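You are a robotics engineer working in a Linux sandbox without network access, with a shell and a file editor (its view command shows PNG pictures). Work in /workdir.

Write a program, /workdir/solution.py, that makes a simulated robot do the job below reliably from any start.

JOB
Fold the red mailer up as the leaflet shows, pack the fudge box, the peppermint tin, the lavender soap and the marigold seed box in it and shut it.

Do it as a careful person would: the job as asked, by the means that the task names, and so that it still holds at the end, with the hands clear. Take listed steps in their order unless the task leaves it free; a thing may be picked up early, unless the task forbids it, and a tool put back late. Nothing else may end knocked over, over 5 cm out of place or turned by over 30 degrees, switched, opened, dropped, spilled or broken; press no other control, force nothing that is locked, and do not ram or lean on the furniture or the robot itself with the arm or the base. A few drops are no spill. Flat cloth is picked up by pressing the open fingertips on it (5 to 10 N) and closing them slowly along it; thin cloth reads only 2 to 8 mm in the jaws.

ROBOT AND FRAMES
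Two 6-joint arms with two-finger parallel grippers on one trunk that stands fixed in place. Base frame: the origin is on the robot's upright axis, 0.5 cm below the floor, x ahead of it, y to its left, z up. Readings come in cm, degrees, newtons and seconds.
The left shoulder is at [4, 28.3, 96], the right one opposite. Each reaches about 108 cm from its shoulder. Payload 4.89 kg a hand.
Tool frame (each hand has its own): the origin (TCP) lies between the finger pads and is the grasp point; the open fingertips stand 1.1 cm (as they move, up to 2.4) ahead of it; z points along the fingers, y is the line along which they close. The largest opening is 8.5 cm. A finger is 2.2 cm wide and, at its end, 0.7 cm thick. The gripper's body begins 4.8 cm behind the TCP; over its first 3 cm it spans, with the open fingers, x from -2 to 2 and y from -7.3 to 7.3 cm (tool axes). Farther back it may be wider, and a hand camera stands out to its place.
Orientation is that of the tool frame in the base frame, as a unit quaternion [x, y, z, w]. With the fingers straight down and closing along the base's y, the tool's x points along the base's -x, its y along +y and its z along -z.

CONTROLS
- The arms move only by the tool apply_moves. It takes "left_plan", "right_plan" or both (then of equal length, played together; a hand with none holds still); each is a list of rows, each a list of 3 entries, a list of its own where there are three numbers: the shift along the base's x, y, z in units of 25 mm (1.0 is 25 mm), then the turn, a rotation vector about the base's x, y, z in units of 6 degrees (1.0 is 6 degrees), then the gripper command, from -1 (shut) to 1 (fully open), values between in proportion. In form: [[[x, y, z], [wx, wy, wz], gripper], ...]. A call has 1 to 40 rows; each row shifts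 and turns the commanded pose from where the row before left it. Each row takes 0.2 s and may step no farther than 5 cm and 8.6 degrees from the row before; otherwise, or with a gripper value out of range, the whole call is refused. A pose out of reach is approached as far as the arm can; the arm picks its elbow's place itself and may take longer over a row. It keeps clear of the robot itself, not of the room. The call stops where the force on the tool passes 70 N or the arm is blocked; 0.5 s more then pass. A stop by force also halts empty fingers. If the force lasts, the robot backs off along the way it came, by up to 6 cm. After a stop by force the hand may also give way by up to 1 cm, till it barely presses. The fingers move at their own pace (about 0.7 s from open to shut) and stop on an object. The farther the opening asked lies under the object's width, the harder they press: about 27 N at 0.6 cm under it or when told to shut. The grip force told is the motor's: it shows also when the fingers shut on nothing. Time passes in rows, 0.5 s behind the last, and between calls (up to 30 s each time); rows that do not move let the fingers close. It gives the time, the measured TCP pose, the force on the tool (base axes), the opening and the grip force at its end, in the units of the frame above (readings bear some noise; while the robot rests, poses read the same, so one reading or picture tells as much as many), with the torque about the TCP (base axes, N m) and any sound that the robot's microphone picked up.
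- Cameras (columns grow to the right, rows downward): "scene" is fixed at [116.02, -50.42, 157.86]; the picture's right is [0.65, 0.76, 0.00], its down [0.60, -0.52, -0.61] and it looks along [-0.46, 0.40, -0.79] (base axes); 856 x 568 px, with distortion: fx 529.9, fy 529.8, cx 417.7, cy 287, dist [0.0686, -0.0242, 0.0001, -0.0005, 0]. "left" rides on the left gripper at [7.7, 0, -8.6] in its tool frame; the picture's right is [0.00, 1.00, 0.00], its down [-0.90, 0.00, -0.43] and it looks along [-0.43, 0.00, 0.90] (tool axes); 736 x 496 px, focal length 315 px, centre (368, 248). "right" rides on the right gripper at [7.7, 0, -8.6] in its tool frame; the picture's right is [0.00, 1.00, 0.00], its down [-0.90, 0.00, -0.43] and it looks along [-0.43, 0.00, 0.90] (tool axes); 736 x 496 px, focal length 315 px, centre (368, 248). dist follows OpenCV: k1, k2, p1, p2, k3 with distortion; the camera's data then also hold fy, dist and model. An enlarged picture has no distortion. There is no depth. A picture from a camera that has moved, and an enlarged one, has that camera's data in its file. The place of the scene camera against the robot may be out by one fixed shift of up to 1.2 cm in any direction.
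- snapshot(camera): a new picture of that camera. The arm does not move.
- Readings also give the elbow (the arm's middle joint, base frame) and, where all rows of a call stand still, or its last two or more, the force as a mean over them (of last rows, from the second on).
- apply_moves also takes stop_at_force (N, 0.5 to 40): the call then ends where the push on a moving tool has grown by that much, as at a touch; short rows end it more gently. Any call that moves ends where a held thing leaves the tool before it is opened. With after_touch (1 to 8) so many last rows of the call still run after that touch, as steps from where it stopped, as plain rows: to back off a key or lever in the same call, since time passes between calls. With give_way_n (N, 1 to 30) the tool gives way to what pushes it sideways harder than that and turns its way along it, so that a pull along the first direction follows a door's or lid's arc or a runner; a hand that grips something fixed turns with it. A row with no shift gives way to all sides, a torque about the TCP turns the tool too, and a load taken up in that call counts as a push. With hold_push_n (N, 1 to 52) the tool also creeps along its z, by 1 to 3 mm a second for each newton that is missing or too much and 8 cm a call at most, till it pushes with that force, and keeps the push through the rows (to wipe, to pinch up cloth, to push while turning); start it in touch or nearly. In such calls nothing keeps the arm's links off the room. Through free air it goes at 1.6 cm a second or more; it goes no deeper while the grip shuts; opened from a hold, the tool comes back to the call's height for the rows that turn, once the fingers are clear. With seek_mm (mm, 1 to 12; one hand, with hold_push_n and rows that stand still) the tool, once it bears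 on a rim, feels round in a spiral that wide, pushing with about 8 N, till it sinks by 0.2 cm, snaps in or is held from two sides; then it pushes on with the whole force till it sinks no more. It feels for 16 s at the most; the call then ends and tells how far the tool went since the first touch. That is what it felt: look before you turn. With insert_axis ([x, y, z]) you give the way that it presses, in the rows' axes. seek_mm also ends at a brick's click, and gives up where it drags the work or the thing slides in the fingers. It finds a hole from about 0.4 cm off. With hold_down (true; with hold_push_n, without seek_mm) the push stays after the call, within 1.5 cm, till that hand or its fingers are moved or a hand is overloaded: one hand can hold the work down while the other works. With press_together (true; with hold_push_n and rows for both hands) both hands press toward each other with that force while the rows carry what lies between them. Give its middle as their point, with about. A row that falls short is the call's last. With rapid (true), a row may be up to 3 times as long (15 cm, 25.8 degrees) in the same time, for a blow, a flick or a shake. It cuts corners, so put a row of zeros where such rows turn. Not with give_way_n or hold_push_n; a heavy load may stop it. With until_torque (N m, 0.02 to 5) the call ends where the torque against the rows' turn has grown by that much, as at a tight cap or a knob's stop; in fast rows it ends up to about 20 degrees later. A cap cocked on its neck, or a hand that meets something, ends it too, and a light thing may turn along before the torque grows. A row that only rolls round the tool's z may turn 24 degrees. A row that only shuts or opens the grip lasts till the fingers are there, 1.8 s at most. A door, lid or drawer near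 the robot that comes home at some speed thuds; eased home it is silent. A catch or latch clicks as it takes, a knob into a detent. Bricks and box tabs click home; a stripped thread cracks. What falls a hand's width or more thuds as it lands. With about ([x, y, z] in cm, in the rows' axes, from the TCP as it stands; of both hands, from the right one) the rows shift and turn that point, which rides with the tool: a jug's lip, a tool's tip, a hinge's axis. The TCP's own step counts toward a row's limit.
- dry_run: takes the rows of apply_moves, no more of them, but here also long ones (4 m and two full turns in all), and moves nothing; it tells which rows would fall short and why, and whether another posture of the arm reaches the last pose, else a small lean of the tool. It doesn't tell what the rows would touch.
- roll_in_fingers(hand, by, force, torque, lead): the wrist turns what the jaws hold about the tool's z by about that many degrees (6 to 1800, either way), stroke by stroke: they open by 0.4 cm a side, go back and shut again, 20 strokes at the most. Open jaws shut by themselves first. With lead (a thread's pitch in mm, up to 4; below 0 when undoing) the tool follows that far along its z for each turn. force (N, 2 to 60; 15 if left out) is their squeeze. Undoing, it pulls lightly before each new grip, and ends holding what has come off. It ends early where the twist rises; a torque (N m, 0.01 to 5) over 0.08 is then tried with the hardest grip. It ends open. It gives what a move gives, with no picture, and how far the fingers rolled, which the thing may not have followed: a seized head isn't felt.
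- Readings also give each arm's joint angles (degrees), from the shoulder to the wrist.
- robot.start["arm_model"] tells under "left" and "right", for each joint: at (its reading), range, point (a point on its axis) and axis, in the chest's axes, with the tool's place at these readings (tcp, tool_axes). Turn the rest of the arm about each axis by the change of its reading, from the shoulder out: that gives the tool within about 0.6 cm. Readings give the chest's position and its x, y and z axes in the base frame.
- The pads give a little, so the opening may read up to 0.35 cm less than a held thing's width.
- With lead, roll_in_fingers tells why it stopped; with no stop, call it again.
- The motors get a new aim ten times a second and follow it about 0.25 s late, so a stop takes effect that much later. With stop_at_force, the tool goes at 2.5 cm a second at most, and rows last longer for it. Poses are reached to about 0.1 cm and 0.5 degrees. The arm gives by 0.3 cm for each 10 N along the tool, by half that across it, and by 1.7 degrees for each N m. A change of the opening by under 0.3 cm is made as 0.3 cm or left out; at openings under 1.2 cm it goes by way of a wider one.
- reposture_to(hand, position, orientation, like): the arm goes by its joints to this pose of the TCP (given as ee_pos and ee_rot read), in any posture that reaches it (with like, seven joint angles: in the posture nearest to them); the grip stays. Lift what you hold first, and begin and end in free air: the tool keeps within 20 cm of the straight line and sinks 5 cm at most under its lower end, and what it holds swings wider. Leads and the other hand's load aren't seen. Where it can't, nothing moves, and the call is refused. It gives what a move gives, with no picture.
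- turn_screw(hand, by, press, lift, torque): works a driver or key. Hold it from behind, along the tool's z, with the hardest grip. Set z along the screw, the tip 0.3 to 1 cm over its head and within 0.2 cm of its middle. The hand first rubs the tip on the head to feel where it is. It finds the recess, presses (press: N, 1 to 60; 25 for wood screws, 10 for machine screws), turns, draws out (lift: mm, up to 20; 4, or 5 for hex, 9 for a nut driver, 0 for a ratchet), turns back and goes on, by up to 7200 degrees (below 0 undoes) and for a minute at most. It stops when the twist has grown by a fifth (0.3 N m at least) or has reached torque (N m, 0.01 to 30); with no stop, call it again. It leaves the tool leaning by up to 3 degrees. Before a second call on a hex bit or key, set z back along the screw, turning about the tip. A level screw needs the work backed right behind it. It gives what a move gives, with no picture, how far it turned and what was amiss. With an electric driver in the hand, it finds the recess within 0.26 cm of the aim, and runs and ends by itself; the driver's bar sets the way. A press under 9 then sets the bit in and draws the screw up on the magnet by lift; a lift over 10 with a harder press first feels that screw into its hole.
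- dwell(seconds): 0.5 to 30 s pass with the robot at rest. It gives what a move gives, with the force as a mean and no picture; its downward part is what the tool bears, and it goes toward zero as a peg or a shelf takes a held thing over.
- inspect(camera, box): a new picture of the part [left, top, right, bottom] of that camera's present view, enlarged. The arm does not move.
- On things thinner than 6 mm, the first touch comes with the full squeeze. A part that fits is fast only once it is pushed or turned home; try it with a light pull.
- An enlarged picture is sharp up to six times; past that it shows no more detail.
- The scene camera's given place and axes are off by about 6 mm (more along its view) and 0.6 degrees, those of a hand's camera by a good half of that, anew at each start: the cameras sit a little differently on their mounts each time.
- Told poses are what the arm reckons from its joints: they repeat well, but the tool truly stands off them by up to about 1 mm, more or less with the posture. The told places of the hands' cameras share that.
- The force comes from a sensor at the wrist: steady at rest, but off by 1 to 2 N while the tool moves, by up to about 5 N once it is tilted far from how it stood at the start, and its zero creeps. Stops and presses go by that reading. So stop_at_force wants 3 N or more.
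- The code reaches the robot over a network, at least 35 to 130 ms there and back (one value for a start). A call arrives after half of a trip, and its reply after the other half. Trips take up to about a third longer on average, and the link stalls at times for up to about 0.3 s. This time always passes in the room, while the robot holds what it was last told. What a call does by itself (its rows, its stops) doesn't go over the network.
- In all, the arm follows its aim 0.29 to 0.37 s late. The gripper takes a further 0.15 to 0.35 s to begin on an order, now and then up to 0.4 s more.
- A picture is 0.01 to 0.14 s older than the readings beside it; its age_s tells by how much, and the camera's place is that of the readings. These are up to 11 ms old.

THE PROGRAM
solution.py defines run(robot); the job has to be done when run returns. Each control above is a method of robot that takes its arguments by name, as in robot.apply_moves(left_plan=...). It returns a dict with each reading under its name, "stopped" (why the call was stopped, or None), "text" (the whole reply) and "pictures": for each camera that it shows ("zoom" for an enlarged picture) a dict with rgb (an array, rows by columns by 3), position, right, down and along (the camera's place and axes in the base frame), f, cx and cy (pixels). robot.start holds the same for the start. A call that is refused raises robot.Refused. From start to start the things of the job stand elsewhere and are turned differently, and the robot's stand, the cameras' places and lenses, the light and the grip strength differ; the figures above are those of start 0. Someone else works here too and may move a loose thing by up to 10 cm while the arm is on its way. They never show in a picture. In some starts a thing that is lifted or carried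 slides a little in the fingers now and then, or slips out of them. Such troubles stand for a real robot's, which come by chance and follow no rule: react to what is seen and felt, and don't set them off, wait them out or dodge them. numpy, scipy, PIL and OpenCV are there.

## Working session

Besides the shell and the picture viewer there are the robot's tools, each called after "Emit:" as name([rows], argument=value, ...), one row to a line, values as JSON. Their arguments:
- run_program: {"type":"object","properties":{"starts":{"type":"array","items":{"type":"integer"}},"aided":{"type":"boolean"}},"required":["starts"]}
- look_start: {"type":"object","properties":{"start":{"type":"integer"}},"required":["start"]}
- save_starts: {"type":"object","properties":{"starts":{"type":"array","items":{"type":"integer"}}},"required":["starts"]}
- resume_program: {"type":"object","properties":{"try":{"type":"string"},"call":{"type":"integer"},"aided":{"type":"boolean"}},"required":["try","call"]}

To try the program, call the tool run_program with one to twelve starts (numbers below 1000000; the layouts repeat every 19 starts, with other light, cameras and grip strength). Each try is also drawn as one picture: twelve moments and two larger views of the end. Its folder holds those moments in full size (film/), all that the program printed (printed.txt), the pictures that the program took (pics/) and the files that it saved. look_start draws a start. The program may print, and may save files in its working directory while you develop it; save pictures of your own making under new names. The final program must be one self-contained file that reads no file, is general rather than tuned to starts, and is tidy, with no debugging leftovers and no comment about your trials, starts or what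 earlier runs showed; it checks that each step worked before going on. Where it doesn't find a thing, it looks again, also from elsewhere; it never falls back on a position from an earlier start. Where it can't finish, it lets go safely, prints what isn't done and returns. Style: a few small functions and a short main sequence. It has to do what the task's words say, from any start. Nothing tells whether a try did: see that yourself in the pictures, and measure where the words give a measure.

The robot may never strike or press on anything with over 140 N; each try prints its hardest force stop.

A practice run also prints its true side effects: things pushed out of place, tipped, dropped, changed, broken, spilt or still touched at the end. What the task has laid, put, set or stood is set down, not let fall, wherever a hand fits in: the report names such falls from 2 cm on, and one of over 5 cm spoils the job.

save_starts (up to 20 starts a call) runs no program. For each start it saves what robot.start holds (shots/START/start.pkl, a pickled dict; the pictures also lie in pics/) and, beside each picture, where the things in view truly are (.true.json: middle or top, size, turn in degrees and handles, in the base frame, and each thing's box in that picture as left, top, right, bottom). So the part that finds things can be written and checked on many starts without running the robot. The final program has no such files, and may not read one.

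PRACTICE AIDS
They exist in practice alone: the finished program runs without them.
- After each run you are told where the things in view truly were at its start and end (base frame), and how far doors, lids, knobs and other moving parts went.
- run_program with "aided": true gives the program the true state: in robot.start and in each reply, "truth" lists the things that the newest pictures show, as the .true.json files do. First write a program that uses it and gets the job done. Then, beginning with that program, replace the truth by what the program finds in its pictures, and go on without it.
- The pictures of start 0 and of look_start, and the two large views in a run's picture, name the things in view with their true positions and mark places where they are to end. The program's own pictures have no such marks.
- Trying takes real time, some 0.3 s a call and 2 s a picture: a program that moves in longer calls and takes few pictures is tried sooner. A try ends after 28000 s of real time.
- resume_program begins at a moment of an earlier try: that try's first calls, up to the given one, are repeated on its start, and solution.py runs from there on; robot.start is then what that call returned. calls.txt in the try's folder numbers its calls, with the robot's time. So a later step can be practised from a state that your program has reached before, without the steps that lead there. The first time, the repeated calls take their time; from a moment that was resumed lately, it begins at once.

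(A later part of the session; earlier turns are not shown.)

View /workdir/my/scenes0.jpg

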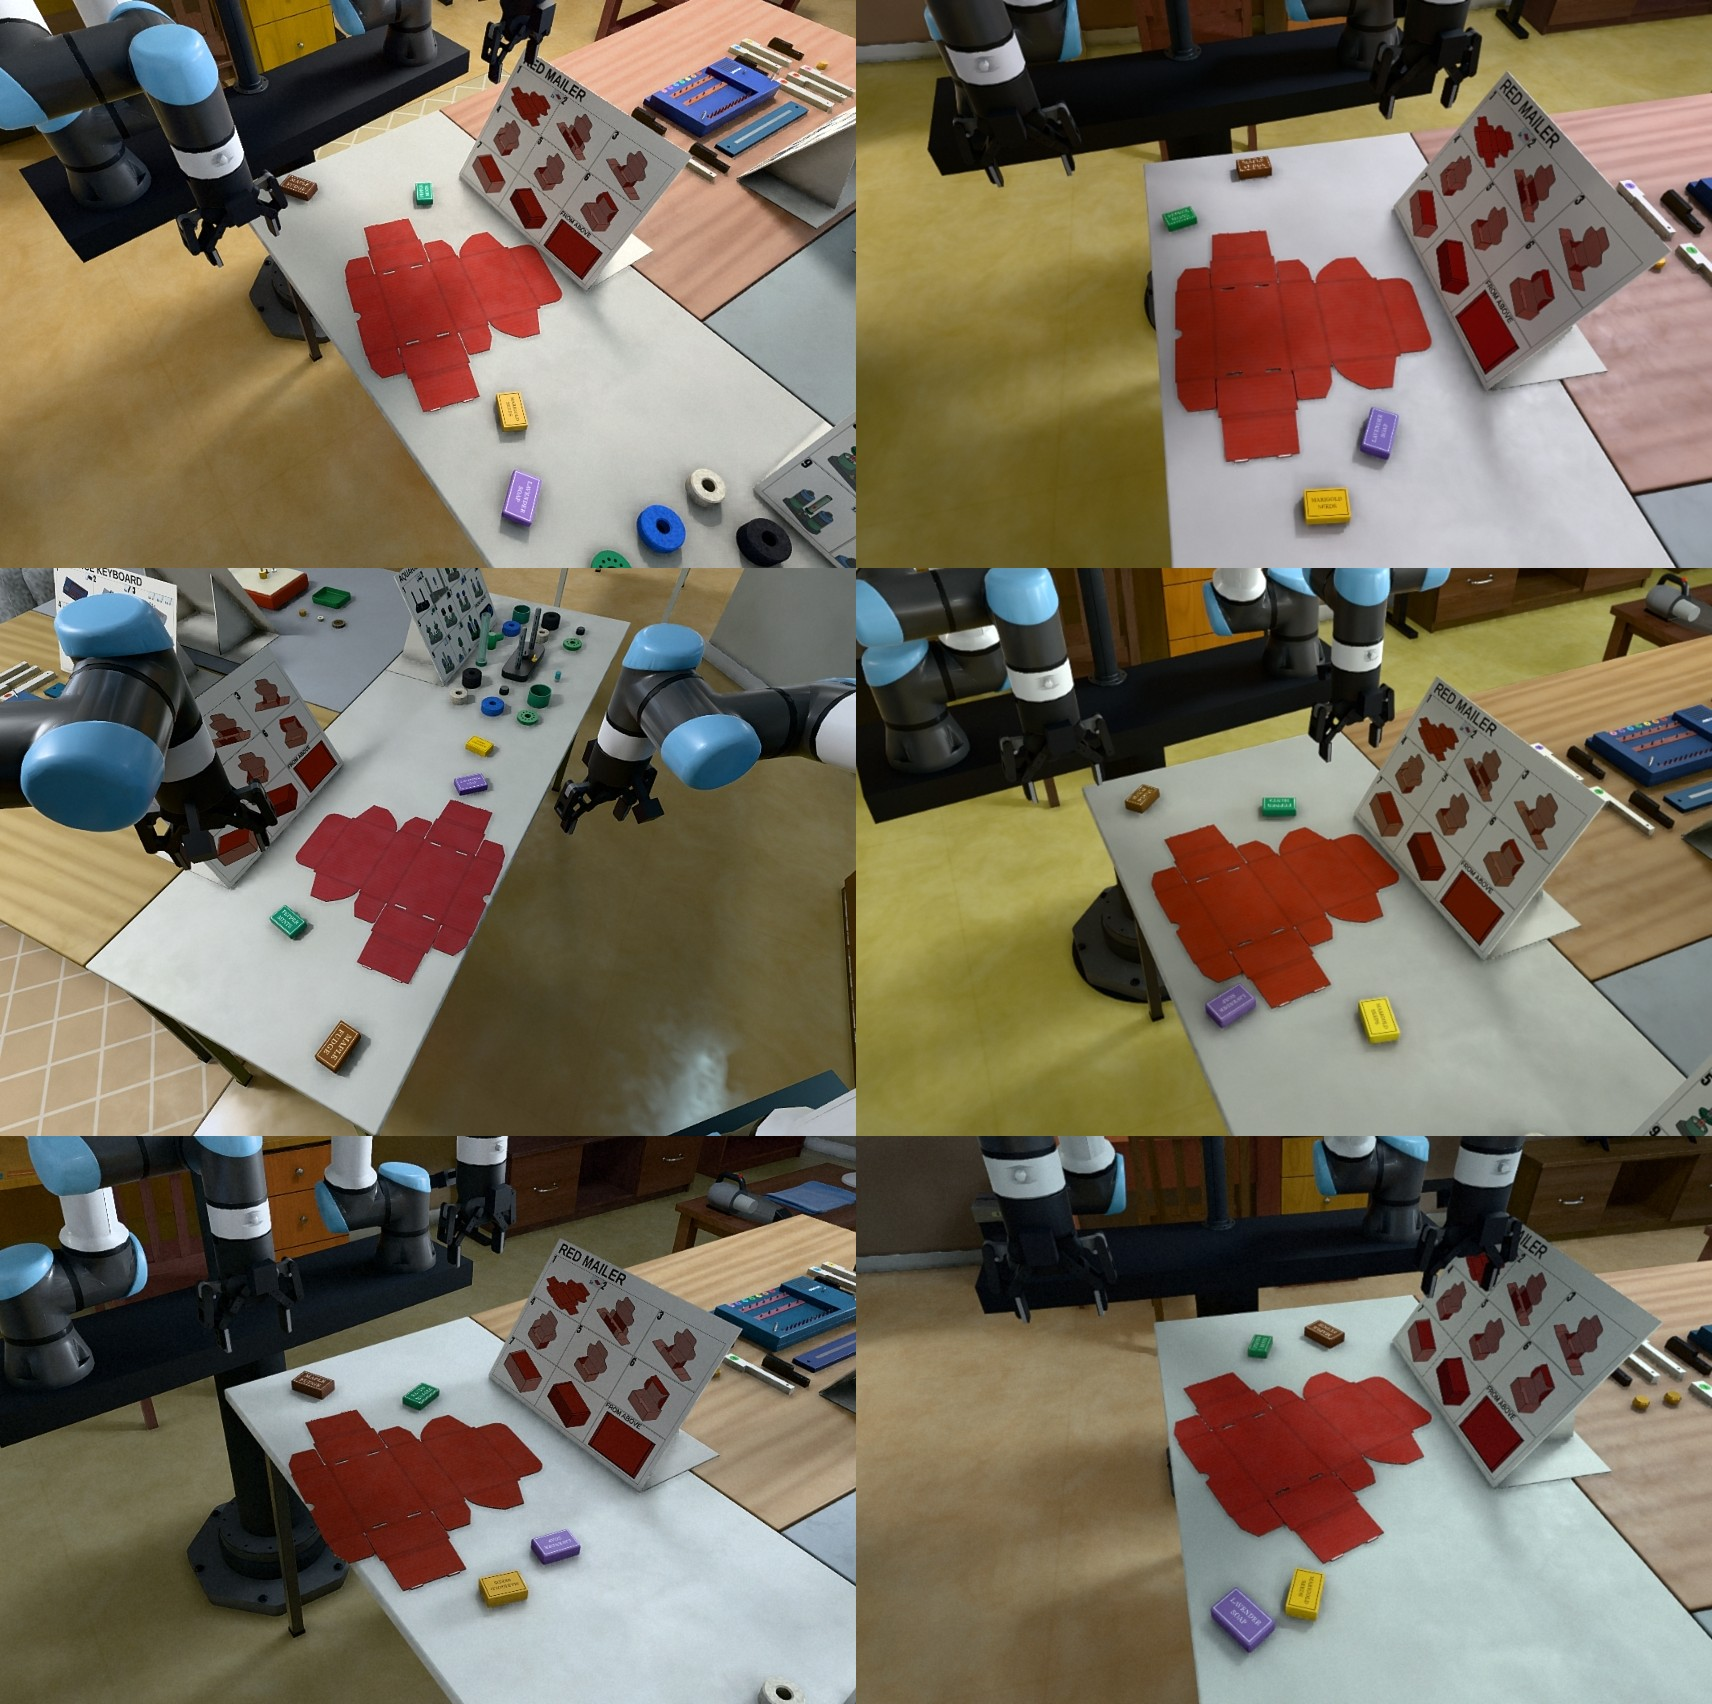

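View /workdir/my/scenes6.jpg

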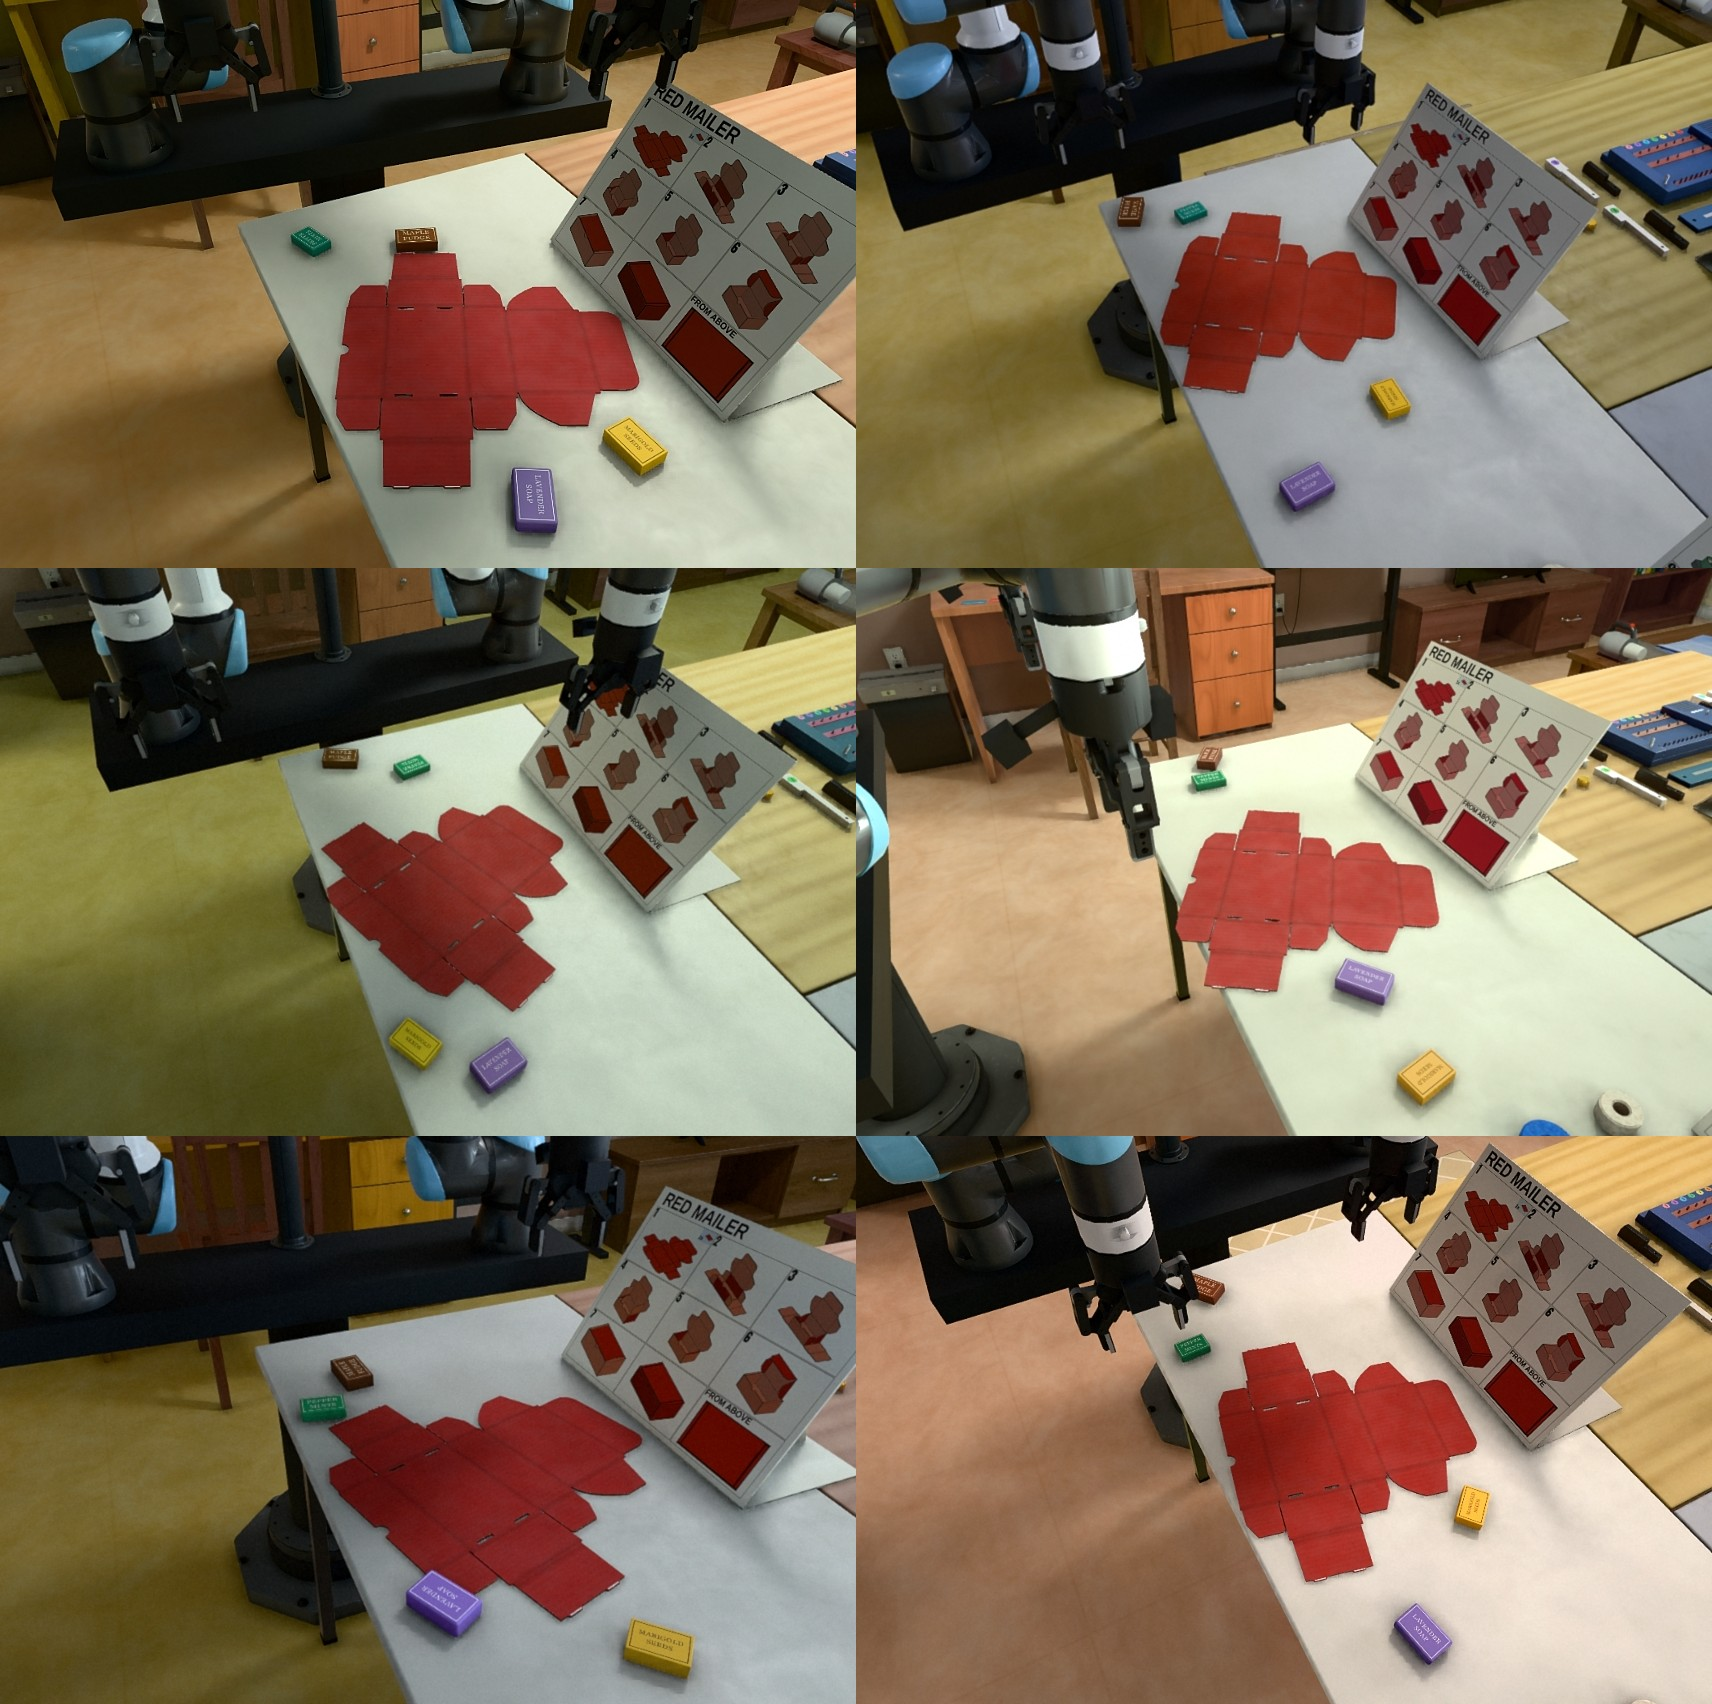

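View /workdir/my/scenes12.jpg

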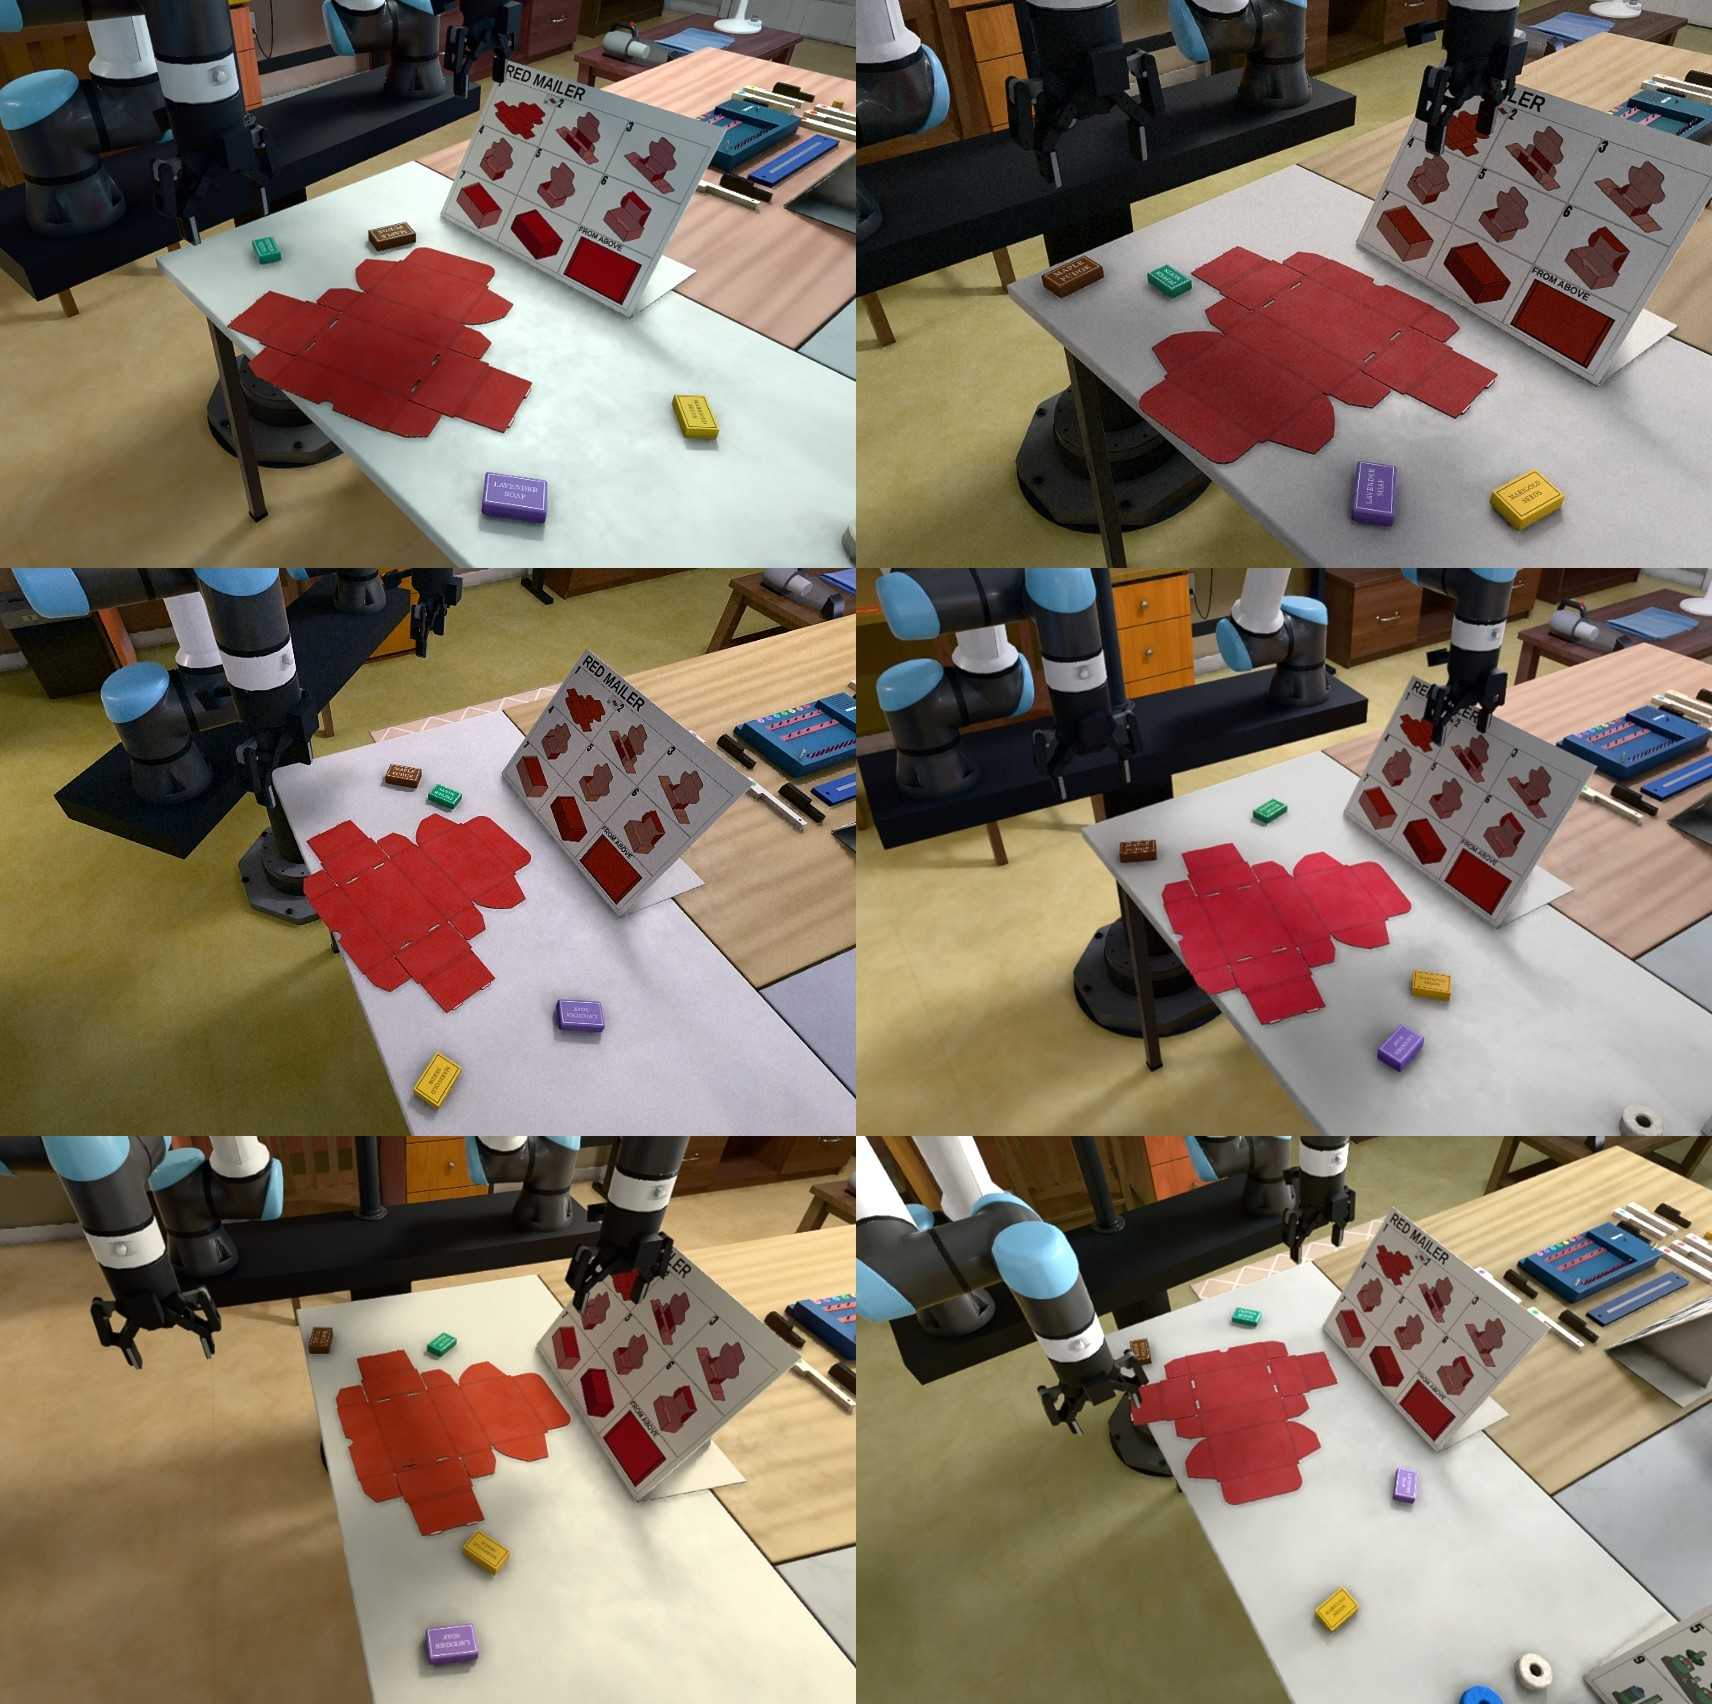

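```bash
cd /workdir && cat > my/tab.py <<'E'
import json,pickle,sys
for i in map(int,sys.argv[1:]):
    T={}
    for c in ['left','right','scene']:
        for t in json.load(open(f'shots/{i}/pics/000_{c}.true.json'))['things']: T[t['name']]=t
    d=pickle.load(open(f'shots/{i}/start.pkl','rb'))
    print(i,'cam',d['pictures']['scene']['position'],'L',d['left_ee_pos'],'R',d['right_ee_pos'])
    for n in ['red mailer','mailer leaflet','fudge box','peppermint tin','lavender soap','marigold seed box']:
        t=T.get(n)
        if t: print('   ',n[:10],t['centre'],t['size'],t['yaw'],end=';')
        if n=='mailer leaflet': print()
    print()
E
python3 my/tab.py $(seq 0 18); python3 -c "
import json
S={}
for i in range(19):
  for c in ['left','right','scene']:
    for t in json.load(open(f'shots/{i}/pics/000_{c}.true.json'))['things']: S.setdefault(t['name'],t)
for k,v in S.items(): print(k, v.get('shut_open'))
"; python3 -c "import mujoco"; python3 -c "import matplotlib; print(matplotlib.__version__)"; python3 -c "import cv2,scipy,numpy; print(cv2.__version__,scipy.__version__,numpy.__version__)"; which gcc g++ cc
```

```text
0 cam [116.02 -50.42 157.86] L [59.52, 20.84, 107.13] R [59.63, -35.04, 101.11]
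    red mailer [69.3, -11.0, 74.7] [18.6, 11.3, 0.3] -24.0;    mailer lea [69.9, 28.2, 87.8] [42.0, 19.3, 26.5] -7.0;
    fudge box [27.6, -10.3, 75.5] [7.4, 4.4, 2.0] 25.0;    peppermint [47.9, 10.3, 75.4] [5.9, 3.8, 1.8] 142.0;    lavender s [107.8, -23.0, 75.6] [6.8, 4.4, 2.1] -62.0;    marigold s [97.4, -13.9, 75.5] [6.1, 4.0, 1.9] -35.0;
1 cam [128.91 -18.29 149.  ] L [63.43, 22.8, 103.87] R [55.42, -31.21, 98.21]
    red mailer [72.5, -5.5, 73.9] [18.6, 11.3, 0.3] -10.0;    mailer lea [74.1, 36.5, 87.0] [42.0, 19.3, 26.5] -6.0;
    fudge box [33.3, 6.1, 74.8] [6.9, 4.1, 2.2] 86.0;    peppermint [44.1, -11.5, 74.7] [5.8, 3.7, 1.8] 99.0;    lavender s [96.2, 6.9, 74.8] [6.3, 4.0, 2.2] 144.0;    marigold s [103.5, -3.6, 74.7] [5.6, 3.7, 1.9] 76.0;
2 cam [ 14.86   7.37 156.47] L [60.12, 17.83, 107.32] R [56.41, -36.34, 97.75]
    red mailer [69.4, -14.2, 74.6] [18.6, 11.3, 0.3] -43.0;
    fudge box [42.9, 11.1, 75.5] [6.6, 3.9, 2.1] 129.0;    peppermint [68.3, 14.9, 75.3] [6.1, 3.9, 1.7] -149.0;    lavender s [91.8, -31.8, 75.4] [6.9, 4.4, 1.9] -92.0;    marigold s [103.8, -39.2, 75.4] [5.9, 3.9, 1.9] 35.0;
3 cam [154.54 -42.82 163.76] L [67.15, 18.32, 97.01] R [62.91, -26.96, 101.82]
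    red mailer [69.7, -4.1, 73.7] [18.6, 11.3, 0.3] -1.0;    mailer lea [79.2, 35.0, 86.9] [42.0, 19.3, 26.5] -4.0;
    fudge box [33.9, -8.0, 74.6] [6.5, 3.9, 2.0] -54.0;    peppermint [49.2, 14.8, 74.5] [6.7, 4.3, 1.9] -118.0;    lavender s [89.2, -14.9, 74.6] [6.5, 4.2, 1.9] -79.0;    marigold s [101.6, 2.8, 74.4] [6.5, 4.3, 1.7] -19.0;
4 cam [146.66 -63.02 157.75] L [60.04, 16.14, 107.28] R [59.43, -23.93, 105.6]
    red mailer [66.6, -9.6, 74.7] [18.6, 11.3, 0.3] -13.0;    mailer lea [74.1, 35.8, 87.8] [42.0, 19.3, 26.5] -6.0;
    fudge box [34.7, -2.3, 75.6] [7.3, 4.4, 2.1] 23.0;    peppermint [50.5, 12.4, 75.4] [6.7, 4.3, 1.7] -73.0;    lavender s [94.9, 3.5, 75.6] [6.4, 4.0, 2.0] -106.0;    marigold s [96.2, -8.4, 75.5] [6.0, 4.0, 1.9] -112.0;
5 cam [141.17 -18.99 138.35] L [69.5, 25.22, 98.07] R [69.25, -30.61, 100.5]
    red mailer [73.9, -4.4, 74.7] [18.6, 11.3, 0.3] 18.0;    mailer lea [68.5, 36.1, 87.8] [42.0, 19.3, 26.5] -1.0;
    fudge box [42.8, 13.9, 75.6] [7.3, 4.4, 2.1] -149.0;    peppermint [44.3, 0.2, 75.5] [6.0, 3.9, 1.9] 156.0;    lavender s [102.8, -14.0, 75.5] [6.9, 4.4, 1.9] 33.0;    marigold s [101.2, -5.8, 75.5] [5.7, 3.8, 1.9] -26.0;
6 cam [136.19 -26.58 144.4 ] L [65.42, 23.63, 108.1] R [49.62, -25.99, 106.04]
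    red mailer [70.0, -5.0, 75.1] [18.6, 11.3, 0.3] -19.0;    mailer lea [72.7, 34.2, 88.2] [42.0, 19.3, 26.5] 4.0;
    fudge box [45.5, 1.7, 75.9] [6.9, 4.2, 2.0] 76.0;    peppermint [39.9, -15.2, 75.8] [6.2, 4.0, 1.7] -154.0;    lavender s [97.3, -1.6, 76.0] [7.1, 4.5, 2.1] -21.0;    marigold s [94.3, 13.2, 75.9] [6.3, 4.2, 1.9] 13.0;
7 cam [153.14 -45.75 171.86] L [58.02, 16.58, 99.69] R [50.92, -23.43, 104.35]
    red mailer [63.4, -5.1, 75.0] [18.6, 11.3, 0.3] -36.0;    mailer lea [75.9, 33.2, 88.2] [42.0, 19.3, 26.5] 0.0;
    fudge box [33.6, -14.4, 75.8] [7.4, 4.4, 1.9] -28.0;    peppermint [39.4, -3.9, 75.7] [5.8, 3.7, 1.7] 94.0;    lavender s [104.2, -13.9, 75.9] [7.0, 4.4, 2.0] 93.0;    marigold s [96.8, 5.4, 75.8] [6.0, 4.0, 1.9] 174.0;
8 cam [124.16 -35.33 151.44] L [66.8, 19.26, 102.67] R [52.48, -37.99, 105.36]
    red mailer [68.8, -9.1, 75.1] [18.6, 11.3, 0.3] 20.0;    mailer lea [64.0, 32.9, 88.2] [42.0, 19.3, 26.5] -1.0;
    fudge box [26.8, -10.3, 76.0] [7.2, 4.3, 2.1] 65.0;    peppermint [35.1, 2.4, 75.9] [6.7, 4.3, 1.8] -82.0;    lavender s [97.8, -12.0, 76.0] [6.6, 4.2, 2.1] 101.0;    marigold s [90.7, -20.8, 75.8] [6.1, 4.1, 1.7] 28.0;
9 cam [  35.92 -111.04  138.55] L [46.79, -7.64, 107.05] R [46.5, -61.66, 107.07]
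    red mailer [70.5, -40.2, 74.7] [18.6, 11.3, 0.3] -123.0;
    fudge box [79.7, 3.7, 75.6] [7.1, 4.2, 2.1] 54.0;    peppermint [75.8, -5.4, 75.5] [6.7, 4.3, 1.9] -6.0;    lavender s [73.3, -66.4, 75.5] [7.1, 4.5, 2.0] -54.0;    marigold s [71.6, -81.5, 75.4] [5.8, 3.9, 1.7] -171.0;
10 cam [139.25 -26.1  133.02] L [53.26, 27.42, 97.74] R [67.37, -32.91, 108.15]
    red mailer [72.3, 3.9, 74.3] [18.6, 11.3, 0.3] 18.0;    mailer lea [65.7, 44.1, 87.5] [42.0, 19.3, 26.5] 2.0;
    fudge box [39.7, -0.9, 75.2] [7.5, 4.5, 2.0] -174.0;    peppermint [48.1, -7.7, 75.1] [6.5, 4.2, 1.8] 82.0;    lavender s [89.6, -4.7, 75.2] [7.0, 4.4, 2.1] -150.0;    marigold s [101.8, 13.1, 75.1] [6.0, 4.0, 1.8] 48.0;
11 cam [117.85 -33.58 158.79] L [53.94, 15.21, 98.77] R [62.59, -26.03, 102.77]
    red mailer [71.0, -7.5, 74.3] [18.6, 11.3, 0.3] -12.0;    mailer lea [67.2, 34.8, 87.4] [42.0, 19.3, 26.5] 1.0;
    fudge box [30.1, -8.2, 75.1] [7.5, 4.5, 2.0] 38.0;    peppermint [43.5, -15.7, 75.0] [5.8, 3.7, 1.8] 93.0;    lavender s [105.2, -6.6, 75.2] [6.7, 4.2, 2.1] 12.0;    marigold s [92.7, 10.8, 75.1] [5.9, 3.9, 1.9] 132.0;
12 cam [120.58 -78.85 139.33] L [55.92, 3.9, 103.4] R [56.36, -42.98, 99.48]
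    red mailer [64.1, -28.5, 74.2] [18.6, 11.3, 0.3] 15.0;    mailer lea [67.0, 15.1, 87.3] [42.0, 19.3, 26.5] -5.0;
    fudge box [44.6, -4.8, 75.0] [7.5, 4.5, 1.9] -112.0;    peppermint [32.0, -23.0, 75.0] [5.8, 3.8, 1.8] -24.0;    lavender s [94.2, -35.1, 75.1] [7.0, 4.5, 2.1] 33.0;    marigold s [103.3, -9.3, 74.9] [5.9, 3.9, 1.8] -49.0;
13 cam [118.81 -51.25 136.6 ] L [69.38, 18.3, 99.87] R [57.17, -22.9, 104.33]
    red mailer [62.1, 5.6, 73.7] [18.6, 11.3, 0.3] -171.0;    mailer lea [71.5, 31.5, 86.9] [42.0, 19.3, 26.5] -1.0;
    fudge box [31.7, -17.3, 74.6] [7.5, 4.5, 2.0] 98.0;    peppermint [41.3, -7.0, 74.4] [5.9, 3.8, 1.7] -176.0;    lavender s [87.1, -11.5, 74.5] [6.6, 4.2, 1.9] 130.0;    marigold s [97.3, 0.1, 74.5] [6.1, 4.0, 1.8] 81.0;
14 cam [  85.96 -104.18  158.06] L [47.09, -5.72, 101.16] R [47.97, -58.7, 108.66]
    red mailer [58.1, -49.9, 75.0] [18.6, 11.3, 0.3] -31.0;
    fudge box [46.5, -18.3, 75.9] [7.1, 4.3, 2.1] 9.0;    peppermint [57.1, -20.5, 75.7] [6.2, 4.0, 1.7] 172.0;    lavender s [93.9, -58.4, 75.9] [6.6, 4.2, 2.1] -160.0;    marigold s [77.4, -76.0, 75.7] [6.3, 4.2, 1.7] -101.0;
15 cam [155.86 -49.16 158.94] L [71.34, 33.26, 101.02] R [61.42, -25.54, 103.61]
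    red mailer [67.7, -5.6, 73.7] [18.6, 11.3, 0.3] -9.0;    mailer lea [68.4, 38.2, 86.8] [42.0, 19.3, 26.5] 4.0;
    fudge box [41.2, -14.4, 74.5] [6.7, 4.0, 2.0] 69.0;    peppermint [40.9, 14.2, 74.4] [6.4, 4.2, 1.7] 110.0;    lavender s [102.8, 0.6, 74.5] [6.1, 3.9, 2.0] -70.0;    marigold s [95.5, 11.9, 74.4] [5.7, 3.8, 1.8] 49.0;
16 cam [134.62 -25.54 145.95] L [70.73, 21.67, 99.12] R [65.28, -41.77, 97.51]
    red mailer [65.3, -7.8, 74.0] [18.6, 11.3, 0.3] 2.0;    mailer lea [69.7, 32.5, 87.1] [42.0, 19.3, 26.5] -2.0;
    fudge box [36.1, -20.1, 74.8] [6.8, 4.1, 2.0] -16.0;    peppermint [43.9, 4.2, 74.7] [5.8, 3.8, 1.8] 127.0;    lavender s [105.0, -12.7, 74.8] [6.3, 4.0, 2.0] -98.0;    marigold s [93.5, -3.8, 74.8] [5.8, 3.9, 1.9] -144.0;
17 cam [121.36 -33.49 159.3 ] L [56.25, 19.8, 102.24] R [66.4, -27.51, 97.33]
    red mailer [54.5, 0.7, 73.8] [18.6, 11.3, 0.3] -109.0;    mailer lea [72.0, 36.1, 86.9] [42.0, 19.3, 26.5] -4.0;
    fudge box [34.1, -12.2, 74.6] [6.7, 4.0, 1.8] 161.0;    peppermint [37.5, 14.6, 74.5] [6.5, 4.2, 1.7] 40.0;    lavender s [94.4, 14.3, 74.7] [6.2, 3.9, 2.1] -48.0;    marigold s [105.2, -10.5, 74.5] [6.0, 4.0, 1.7] 95.0;
18 cam [ 15.19   0.   157.4 ] L [56.0, -2.79, 100.93] R [38.4, -51.18, 101.58]
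    red mailer [61.7, -35.9, 74.0] [18.6, 11.3, 0.3] -56.0;    mailer lea [90.6, -5.9, 87.1] [42.0, 19.3, 26.5] -47.0;
    fudge box [35.1, -15.0, 74.8] [7.4, 4.5, 1.9] 168.0;    peppermint [44.7, 0.7, 74.8] [6.2, 4.0, 1.9] 1.0;    lavender s [92.7, -58.3, 74.8] [7.1, 4.5, 1.9] 131.0;    marigold s [90.3, -36.5, 74.7] [5.8, 3.9, 1.8] -142.0;
red mailer None
fudge box None
red mailer inside None
peppermint tin None
lavender soap None
marigold seed box None
mailer leaflet None
red mailer front wall [90.0, 0.0]
red mailer right front ear [90.0, 0.0]
red mailer left front ear [90.0, 0.0]
red mailer left lid wing [90.0, 0.0]
red mailer left back ear [90.0, 0.0]
red mailer right outer wall [90.0, 0.0]
red mailer tuck flap [90.0, 0.0]
red mailer left outer wall [90.0, 0.0]
red mailer right wall top [90.0, 0.0]
red mailer lid [90.0, 0.0]
red mailer back wall [90.0, 0.0]
red mailer left wall top [90.0, 0.0]
red mailer right inner wall [90.0, 0.0]
red mailer left inner wall [90.0, 0.0]
red mailer right lid wing [90.0, 0.0]
red mailer right back ear [90.0, 0.0]
4.12.0 1.16.1 2.3.5Traceback (most recent call last):
  File "<string>", line 1, in <module>
    import matplotlib; print(matplotlib.__version__)
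    ^^^^^^^^^^^^^^^^^
ModuleNotFoundError: No module named 'matplotlib'
which: no gcc in (/usr/local/sbin:/usr/local/bin:/usr/sbin:/usr/bin:/sbin:/bin)
which: no g++ in (/usr/local/sbin:/usr/local/bin:/usr/sbin:/usr/bin:/sbin:/bin)
which: no cc in (/usr/local/sbin:/usr/local/bin:/usr/sbin:/usr/bin:/sbin:/bin)
```

```bash
cd /workdir && cat > solution.py <<'E'
import numpy as np
from PIL import Image
def run(robot):
    r=robot.inspect(camera='scene',box=[430,50,740,320])
    print(r['text']); print(r.keys(), {k:v for k,v in r['pictures']['zoom'].items() if k!='rgb'}, r['pictures']['zoom']['rgb'].shape)
    for b in ([485,85,625,175],[590,115,730,205],[460,130,600,220],[440,170,600,270],[550,180,690,310],[220,230,550,450]):
        r=robot.inspect(camera='scene',box=b)
    print(r.get('truth'))
    print([a for a in dir(robot) if not a.startswith('_')])
E
```

```text
(no output)
```

Emit:
run_program(starts=[12], aided=true)

```text
start 12: the program ran to its end; ended at 1 s after 7 calls; force stops 0; side effects: none; picture: runs/002_start12/film.png
truly, at the start (base frame, cm): red mailer middle [64.1, -28.5, 74.2], turned 15.0 degrees; fudge box middle [44.6, -4.8, 75.0], turned -112.0 degrees; red mailer inside top [64.0, -28.1, 74.4], turned 15.0 degrees; peppermint tin middle [32.0, -23.0, 75.0], turned -24.0 degrees; lavender soap middle [94.2, -35.1, 75.1], turned 33.0 degrees; marigold seed box middle [103.3, -9.3, 74.9], turned -49.0 degrees; red mailer left front ear middle [55.3, -39.8, 74.2], turned to -0.0 degrees (shut 90.0, open 0.0); mailer leaflet middle [67.0, 15.1, 87.3], turned -5.0 degrees; red mailer front wall middle [66.4, -37.0, 74.2], turned to 0.0 degrees (shut 90.0, open 0.0); red mailer left outer wall middle [52.1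, -31.7, 74.2], turned to -0.0 degrees (shut 90.0, open 0.0); red mailer left wall top middle [48.7, -32.6, 74.2], turned to 0.0 degrees (shut 90.0, open 0.0); red mailer left inner wall middle [45.4, -33.5, 74.2], turned to 0.0 degrees (shut 90.0, open 0.0); red mailer tuck flap middle [57.5, -3.7, 74.2], turned to -0.0 degrees (shut 90.0, open 0.0); red mailer left back ear middle [50.8, -23.1, 74.2], turned to 0.0 degrees (shut 90.0, open 0.0); red mailer lid middle [59.6, -11.7, 74.2], turned to -0.0 degrees (shut 90.0, open 0.0); red mailer right front ear middle [77.5, -33.9, 74.2], turned to -0.0 degrees (shut 90.0, open 0.0)
truly, at the end (base frame, cm): red mailer middle [64.1, -28.5, 74.2], turned 15.0 degrees; fudge box middle [44.6, -4.8, 75.0], turned -112.0 degrees; red mailer inside top [64.0, -28.1, 74.4], turned 15.0 degrees; peppermint tin middle [32.0, -23.0, 75.0], turned -24.0 degrees; lavender soap middle [94.2, -35.1, 75.1], turned 33.0 degrees; marigold seed box middle [103.3, -9.3, 74.9], turned -49.0 degrees; red mailer left front ear middle [55.3, -39.8, 74.2], turned to -0.0 degrees (shut 90.0, open 0.0); mailer leaflet middle [67.0, 15.1, 87.3], turned -5.0 degrees; red mailer front wall middle [66.4, -37.0, 74.2], turned to 0.0 degrees (shut 90.0, open 0.0); red mailer left outer wall middle [52.1, -31.7, 74.2], turned to -0.0 degrees (shut 90.0, open 0.0); red mailer left wall top middle [48.7, -32.6, 74.2], turned to 0.0 degrees (shut 90.0, open 0.0); red mailer left inner wall middle [45.4, -33.5, 74.2], turned to 0.0 degrees (shut 90.0, open 0.0); red mailer tuck flap middle [57.5, -3.7, 74.2], turned to -0.0 degrees (shut 90.0, open 0.0); red mailer left back ear middle [50.8, -23.1, 74.2], turned to 0.0 degrees (shut 90.0, open 0.0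); red mailer lid middle [59.6, -11.7, 74.2], turned to -0.0 degrees (shut 90.0, open 0.0); red mailer right front ear middle [77.5, -33.9, 74.2], turned to -0.0 degrees (shut 90.0, open 0.0)
truly, parts that move: red mailer left front ear turns from 90 (shut) to 0 (open) degrees: -0 at the start, -0 to -0 on the way, -0 at the end; red mailer front wall turns from 90 (shut) to 0 (open) degrees: 0 at the start, 0 to 0 on the way, 0 at the end; red mailer left outer wall turns from 90 (shut) to 0 (open) degrees: -0 at the start, -0 to -0 on the way, -0 at the end; red mailer left wall top turns from 90 (shut) to 0 (open) degrees: 0 at the start, 0 to 0 on the way, 0 at the end; red mailer left inner wall turns from 90 (shut) to 0 (open) degrees: 0 at the start, 0 to 0 on the way, 0 at the end; red mailer tuck flap turns from 90 (shut) to 0 (open) degrees: -0 at the start, -0 to -0 on the way, -0 at the end; red mailer left back ear turns from 90 (shut) to 0 (open) degrees: 0 at the start, 0 to 0 on the way, 0 at the end; red mailer lid turns from 90 (shut) to 0 (open) degrees: -0 at the start, -0 to -0 on the way, -0 at the end
oot_top_z': [74.1, 76.0]}, {'name': 'red mailer inside', 'top': [64.0, -28.1, 74.4], 'size': [14.2, 8.6], 'yaw': 15.0}, {'name': 'peppermint tin', 'centre': [32.0, -23.0, 75.0], 'size': [5.8, 3.8, 1.8], 'yaw': -24.0, 'tilt': 0, 'foot_top_z': [74.1, 75.9]}, {'name': 'lavender soap', 'centre': [94.2, -35.1, 75.1], 'size': [7.0, 4.5, 2.1], 'yaw': 33.0, 'tilt': 0, 'foot_top_z': [74.1, 76.2]}, {'name': 'marigold seed box', 'centre': [103.3, -9.3, 74.9], 'size': [5.9, 3.9, 1.8], 'yaw': -49.0, 'tilt': 0, 'foot_top_z': [74.1, 75.8]}, {'name': 'red mailer left front ear', 'centre': [55.3, -39.8, 74.2], 'handles': [[53.3, -40.0, 74.2]], 'moves': 'turns', 'axis':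 [-0.26, 0.97, 0.0], 'pivot': [57.7, -39.4, 74.2], 'now': -0.0, 'shut_open': [90.0, 0.0]}, {'name': 'mailer leaflet', 'centre': [67.0, 15.1, 87.3], 'size': [42.0, 19.3, 26.5], 'yaw': -5.0, 'tilt': 0, 'foot_top_z': [74.1, 100.6]}, {'name': 'red mailer front wall', 'centre': [66.4, -37.0, 74.2], 'moves': 'turns', 'axis': [-0.97, -0.26, 0.0], 'pivot': [65.6, -34.0, 74.2], 'now': 0.0, 'shut_open': [90.0, 0.0]}, {'name': 'red mailer left outer wall', 'centre': [52.1, -31.7, 74.2], 'moves': 'turns', 'axis': [-0.26, 0.97, 0.0], 'pivot': [55.1, -30.9, 74.2], 'now': -0.0, 'shut_open': [90.0, 0.0]}, {'name': 'red mailer left wall top', 'centre': [48.7, -32.6, 74.2], 'moves': 'turns', 'axis': [-0.26, 0.97, 0.0], 'pivot': [49.0, -32.5, 74.2], 'now': 0.0, 'shut_open': [90.0, 0.0]}, {'name': 'red mailer left inner wall', 'centre': [45.4, -33.5, 74.2], 'handles': [[43.1, -34.1, 74.2]], 'moves': 'turns', 'axis': [-0.26, 0.97, 0.0], 'pivot': [48.4, -32.7, 74.2], 'now': 0.0, 'shut_open': [90.0, 0.0]}, {'name': 'red mailer tuck flap', 'centre': [57.5, -3.7, 74.2], 'handles': [[57.0, -1.7, 74.2]], 'moves': 'turns', 'axis': [0.97, 0.26, 0.0], 'pivot': [58.2, -6.4, 74.2], 'now': -0.0, 'shut_open': [90.0, 0.0]}, {'name': 'red mailer left back ear', 'centre': [50.8, -23.1, 74.2], 'handles': [[49.0, -24.0, 74.2]], 'moves': 'turns', 'axis': [-0.26, 0.97, 0.0], 'pivot': [53.2, -22.3, 74.2], 'now': 0.0, 'shut_open': [90.0, 0.0]}, {'name': 'red mailer lid', 'centre': [59.6, -11.7, 74.2], 'moves': 'turns', 'axis': [0.97, 0.26, 0.0], 'pivot': [61.1, -17.0, 74.2], 'now': -0.0, 'shut_open': [90.0, 0.0]}, {'name': 'red mailer right front ear', 'centre': [77.5, -33.9, 74.2], 'handles': [[79.3, -33.0, 74.2]], 'moves': 'turns', 'axis': [0.26, -0.97, 0.0], 'pivot': [75.1, -34.8, 74.2], 'now': -0.0, 'shut_open':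 [90.0, 0.0]}]
['Refused', 'start']
```

```bash
cd /workdir && python3 -c "import mujoco; print(mujoco.__version__)"; ls -R runs/002_start12; head -c 1500 runs/002_start12/printed.txt; cat runs/002_start12/calls.txt
```

```text
3.10.0
runs/002_start12:
calls.txt
film
film.png
pics
printed.txt
solution.py

runs/002_start12/film:
00_0s.png
01_0s.png
02_0s.png
03_0s.png
04_0s.png
05_0s.png
06_1s.png
07_1s.png
08_1s.png
09_1s.png
10_1s.png
11_1s.png

runs/002_start12/pics:
000_left.json
000_left.png
000_right.json
000_right.png
000_scene.json
000_scene.png
001_zoom.json
001_zoom.png
002_zoom.json
002_zoom.png
003_zoom.json
003_zoom.png
004_zoom.json
004_zoom.png
005_zoom.json
005_zoom.png
006_zoom.json
006_zoom.png
007_zoom.json
007_zoom.png
2.12 times; it has an f, cx and cy of its own
dict_keys(['stopped', 'text', '2.12 times; it has an f, cx and cy of its own', 'truth', 'pictures']) {'position': array([120.58, -78.85, 139.33]), 'right': array([0.7303, 0.6831, 0.    ]), 'down': array([ 0.4024, -0.4302, -0.808 ]), 'along': array([-0.552 ,  0.5901, -0.5891]), 'f': 1454.3, 'cx': 77.8, 'cy': 498.4, 'age_s': 0.119} (569, 856, 3)
[{'name': 'red mailer', 'centre': [64.1, -28.5, 74.2], 'size': [18.6, 11.3, 0.3], 'yaw': 15.0, 'tilt': 0, 'foot_top_z': [74.1, 74.4]}, {'name': 'fudge box', 'centre': [44.6, -4.8, 75.0], 'size': [7.5, 4.5, 1.9], 'yaw': -112.0, 'tilt': 0, 'foot_top_z': [74.1, 76.0]}, {'name': 'red mailer inside', 'top': [64.0, -28.1, 74.4], 'size': [14.2, 8.6], 'yaw': 15.0}, {'name': 'peppermint tin', 'centre': [32.0, -23.0, 75.0], 'size': [5.8, 3.8, 1.8], 'yaw': -24.0, 'tilt': 0, 'foot_top_z': [74.1, 75.9]}, {'name': 'lavender soap', 'centre': [94.2, -35.1, 75.1], 'size': [7.0, 4.5, 2.1], 'yaw': 33.0, 'tilt': 0, 'foot_top_z': [74.1, 76.2]}, {'name': 'marigold seed box',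 'centre': [103.3, -9.3, 74.9], 'size': [5.9, 3.9, 1.8], 'yaw': -49.0, 'tilt': 0, 'foot_top_z': [74.1, 75.8]}, {'name': 'red mailer left front ear', 'centre': [55.3, -39.8, 74.2], 'handles': [[53.3, -40.0, 74.2]], 'moves': 'turns', 'axis': [-0.26, 0.97, 0.0], 'pivot': [57.7, -39.4, 74.2], 'now': -0.0, 'shut_open': [90.0, 0.0]}, {'name': 'mailer leaflet', 'centre': [67.0, 15.1, 87.3], 'size': [42.0, 19.3, 26.5], 'yaw': -5.0, 'tilt': 0, 'foot_to1 0.1 s inspect
2 0.2 s inspect
3 0.4 s inspect
4 0.5 s inspect
5 0.7 s inspect
6 0.8 s inspect
7 0.9 s inspect
```

```bash
cd /workdir && cat > my/mont.py <<'E'
import sys
from PIL import Image
out=sys.argv[1]; nc=int(sys.argv[2]); sc=float(sys.argv[3])
ims=[Image.open(f).convert('RGB') for f in sys.argv[4:]]
ims=[im.resize((int(im.width*sc),int(im.height*sc)),Image.LANCZOS) for im in ims]
w=max(i.width for i in ims);h=max(i.height for i in ims)
W=Image.new('RGB',(w*nc,h*((len(ims)+nc-1)//nc)))
for k,im in enumerate(ims): W.paste(im,((k%nc)*w,(k//nc)*h))
W.save(out)
E
cd runs/002_start12/pics; python3 ../../../my/mont.py /workdir/my/a.png 2 0.9 00[2-7]_zoom.png
```

```text
(no output)
```

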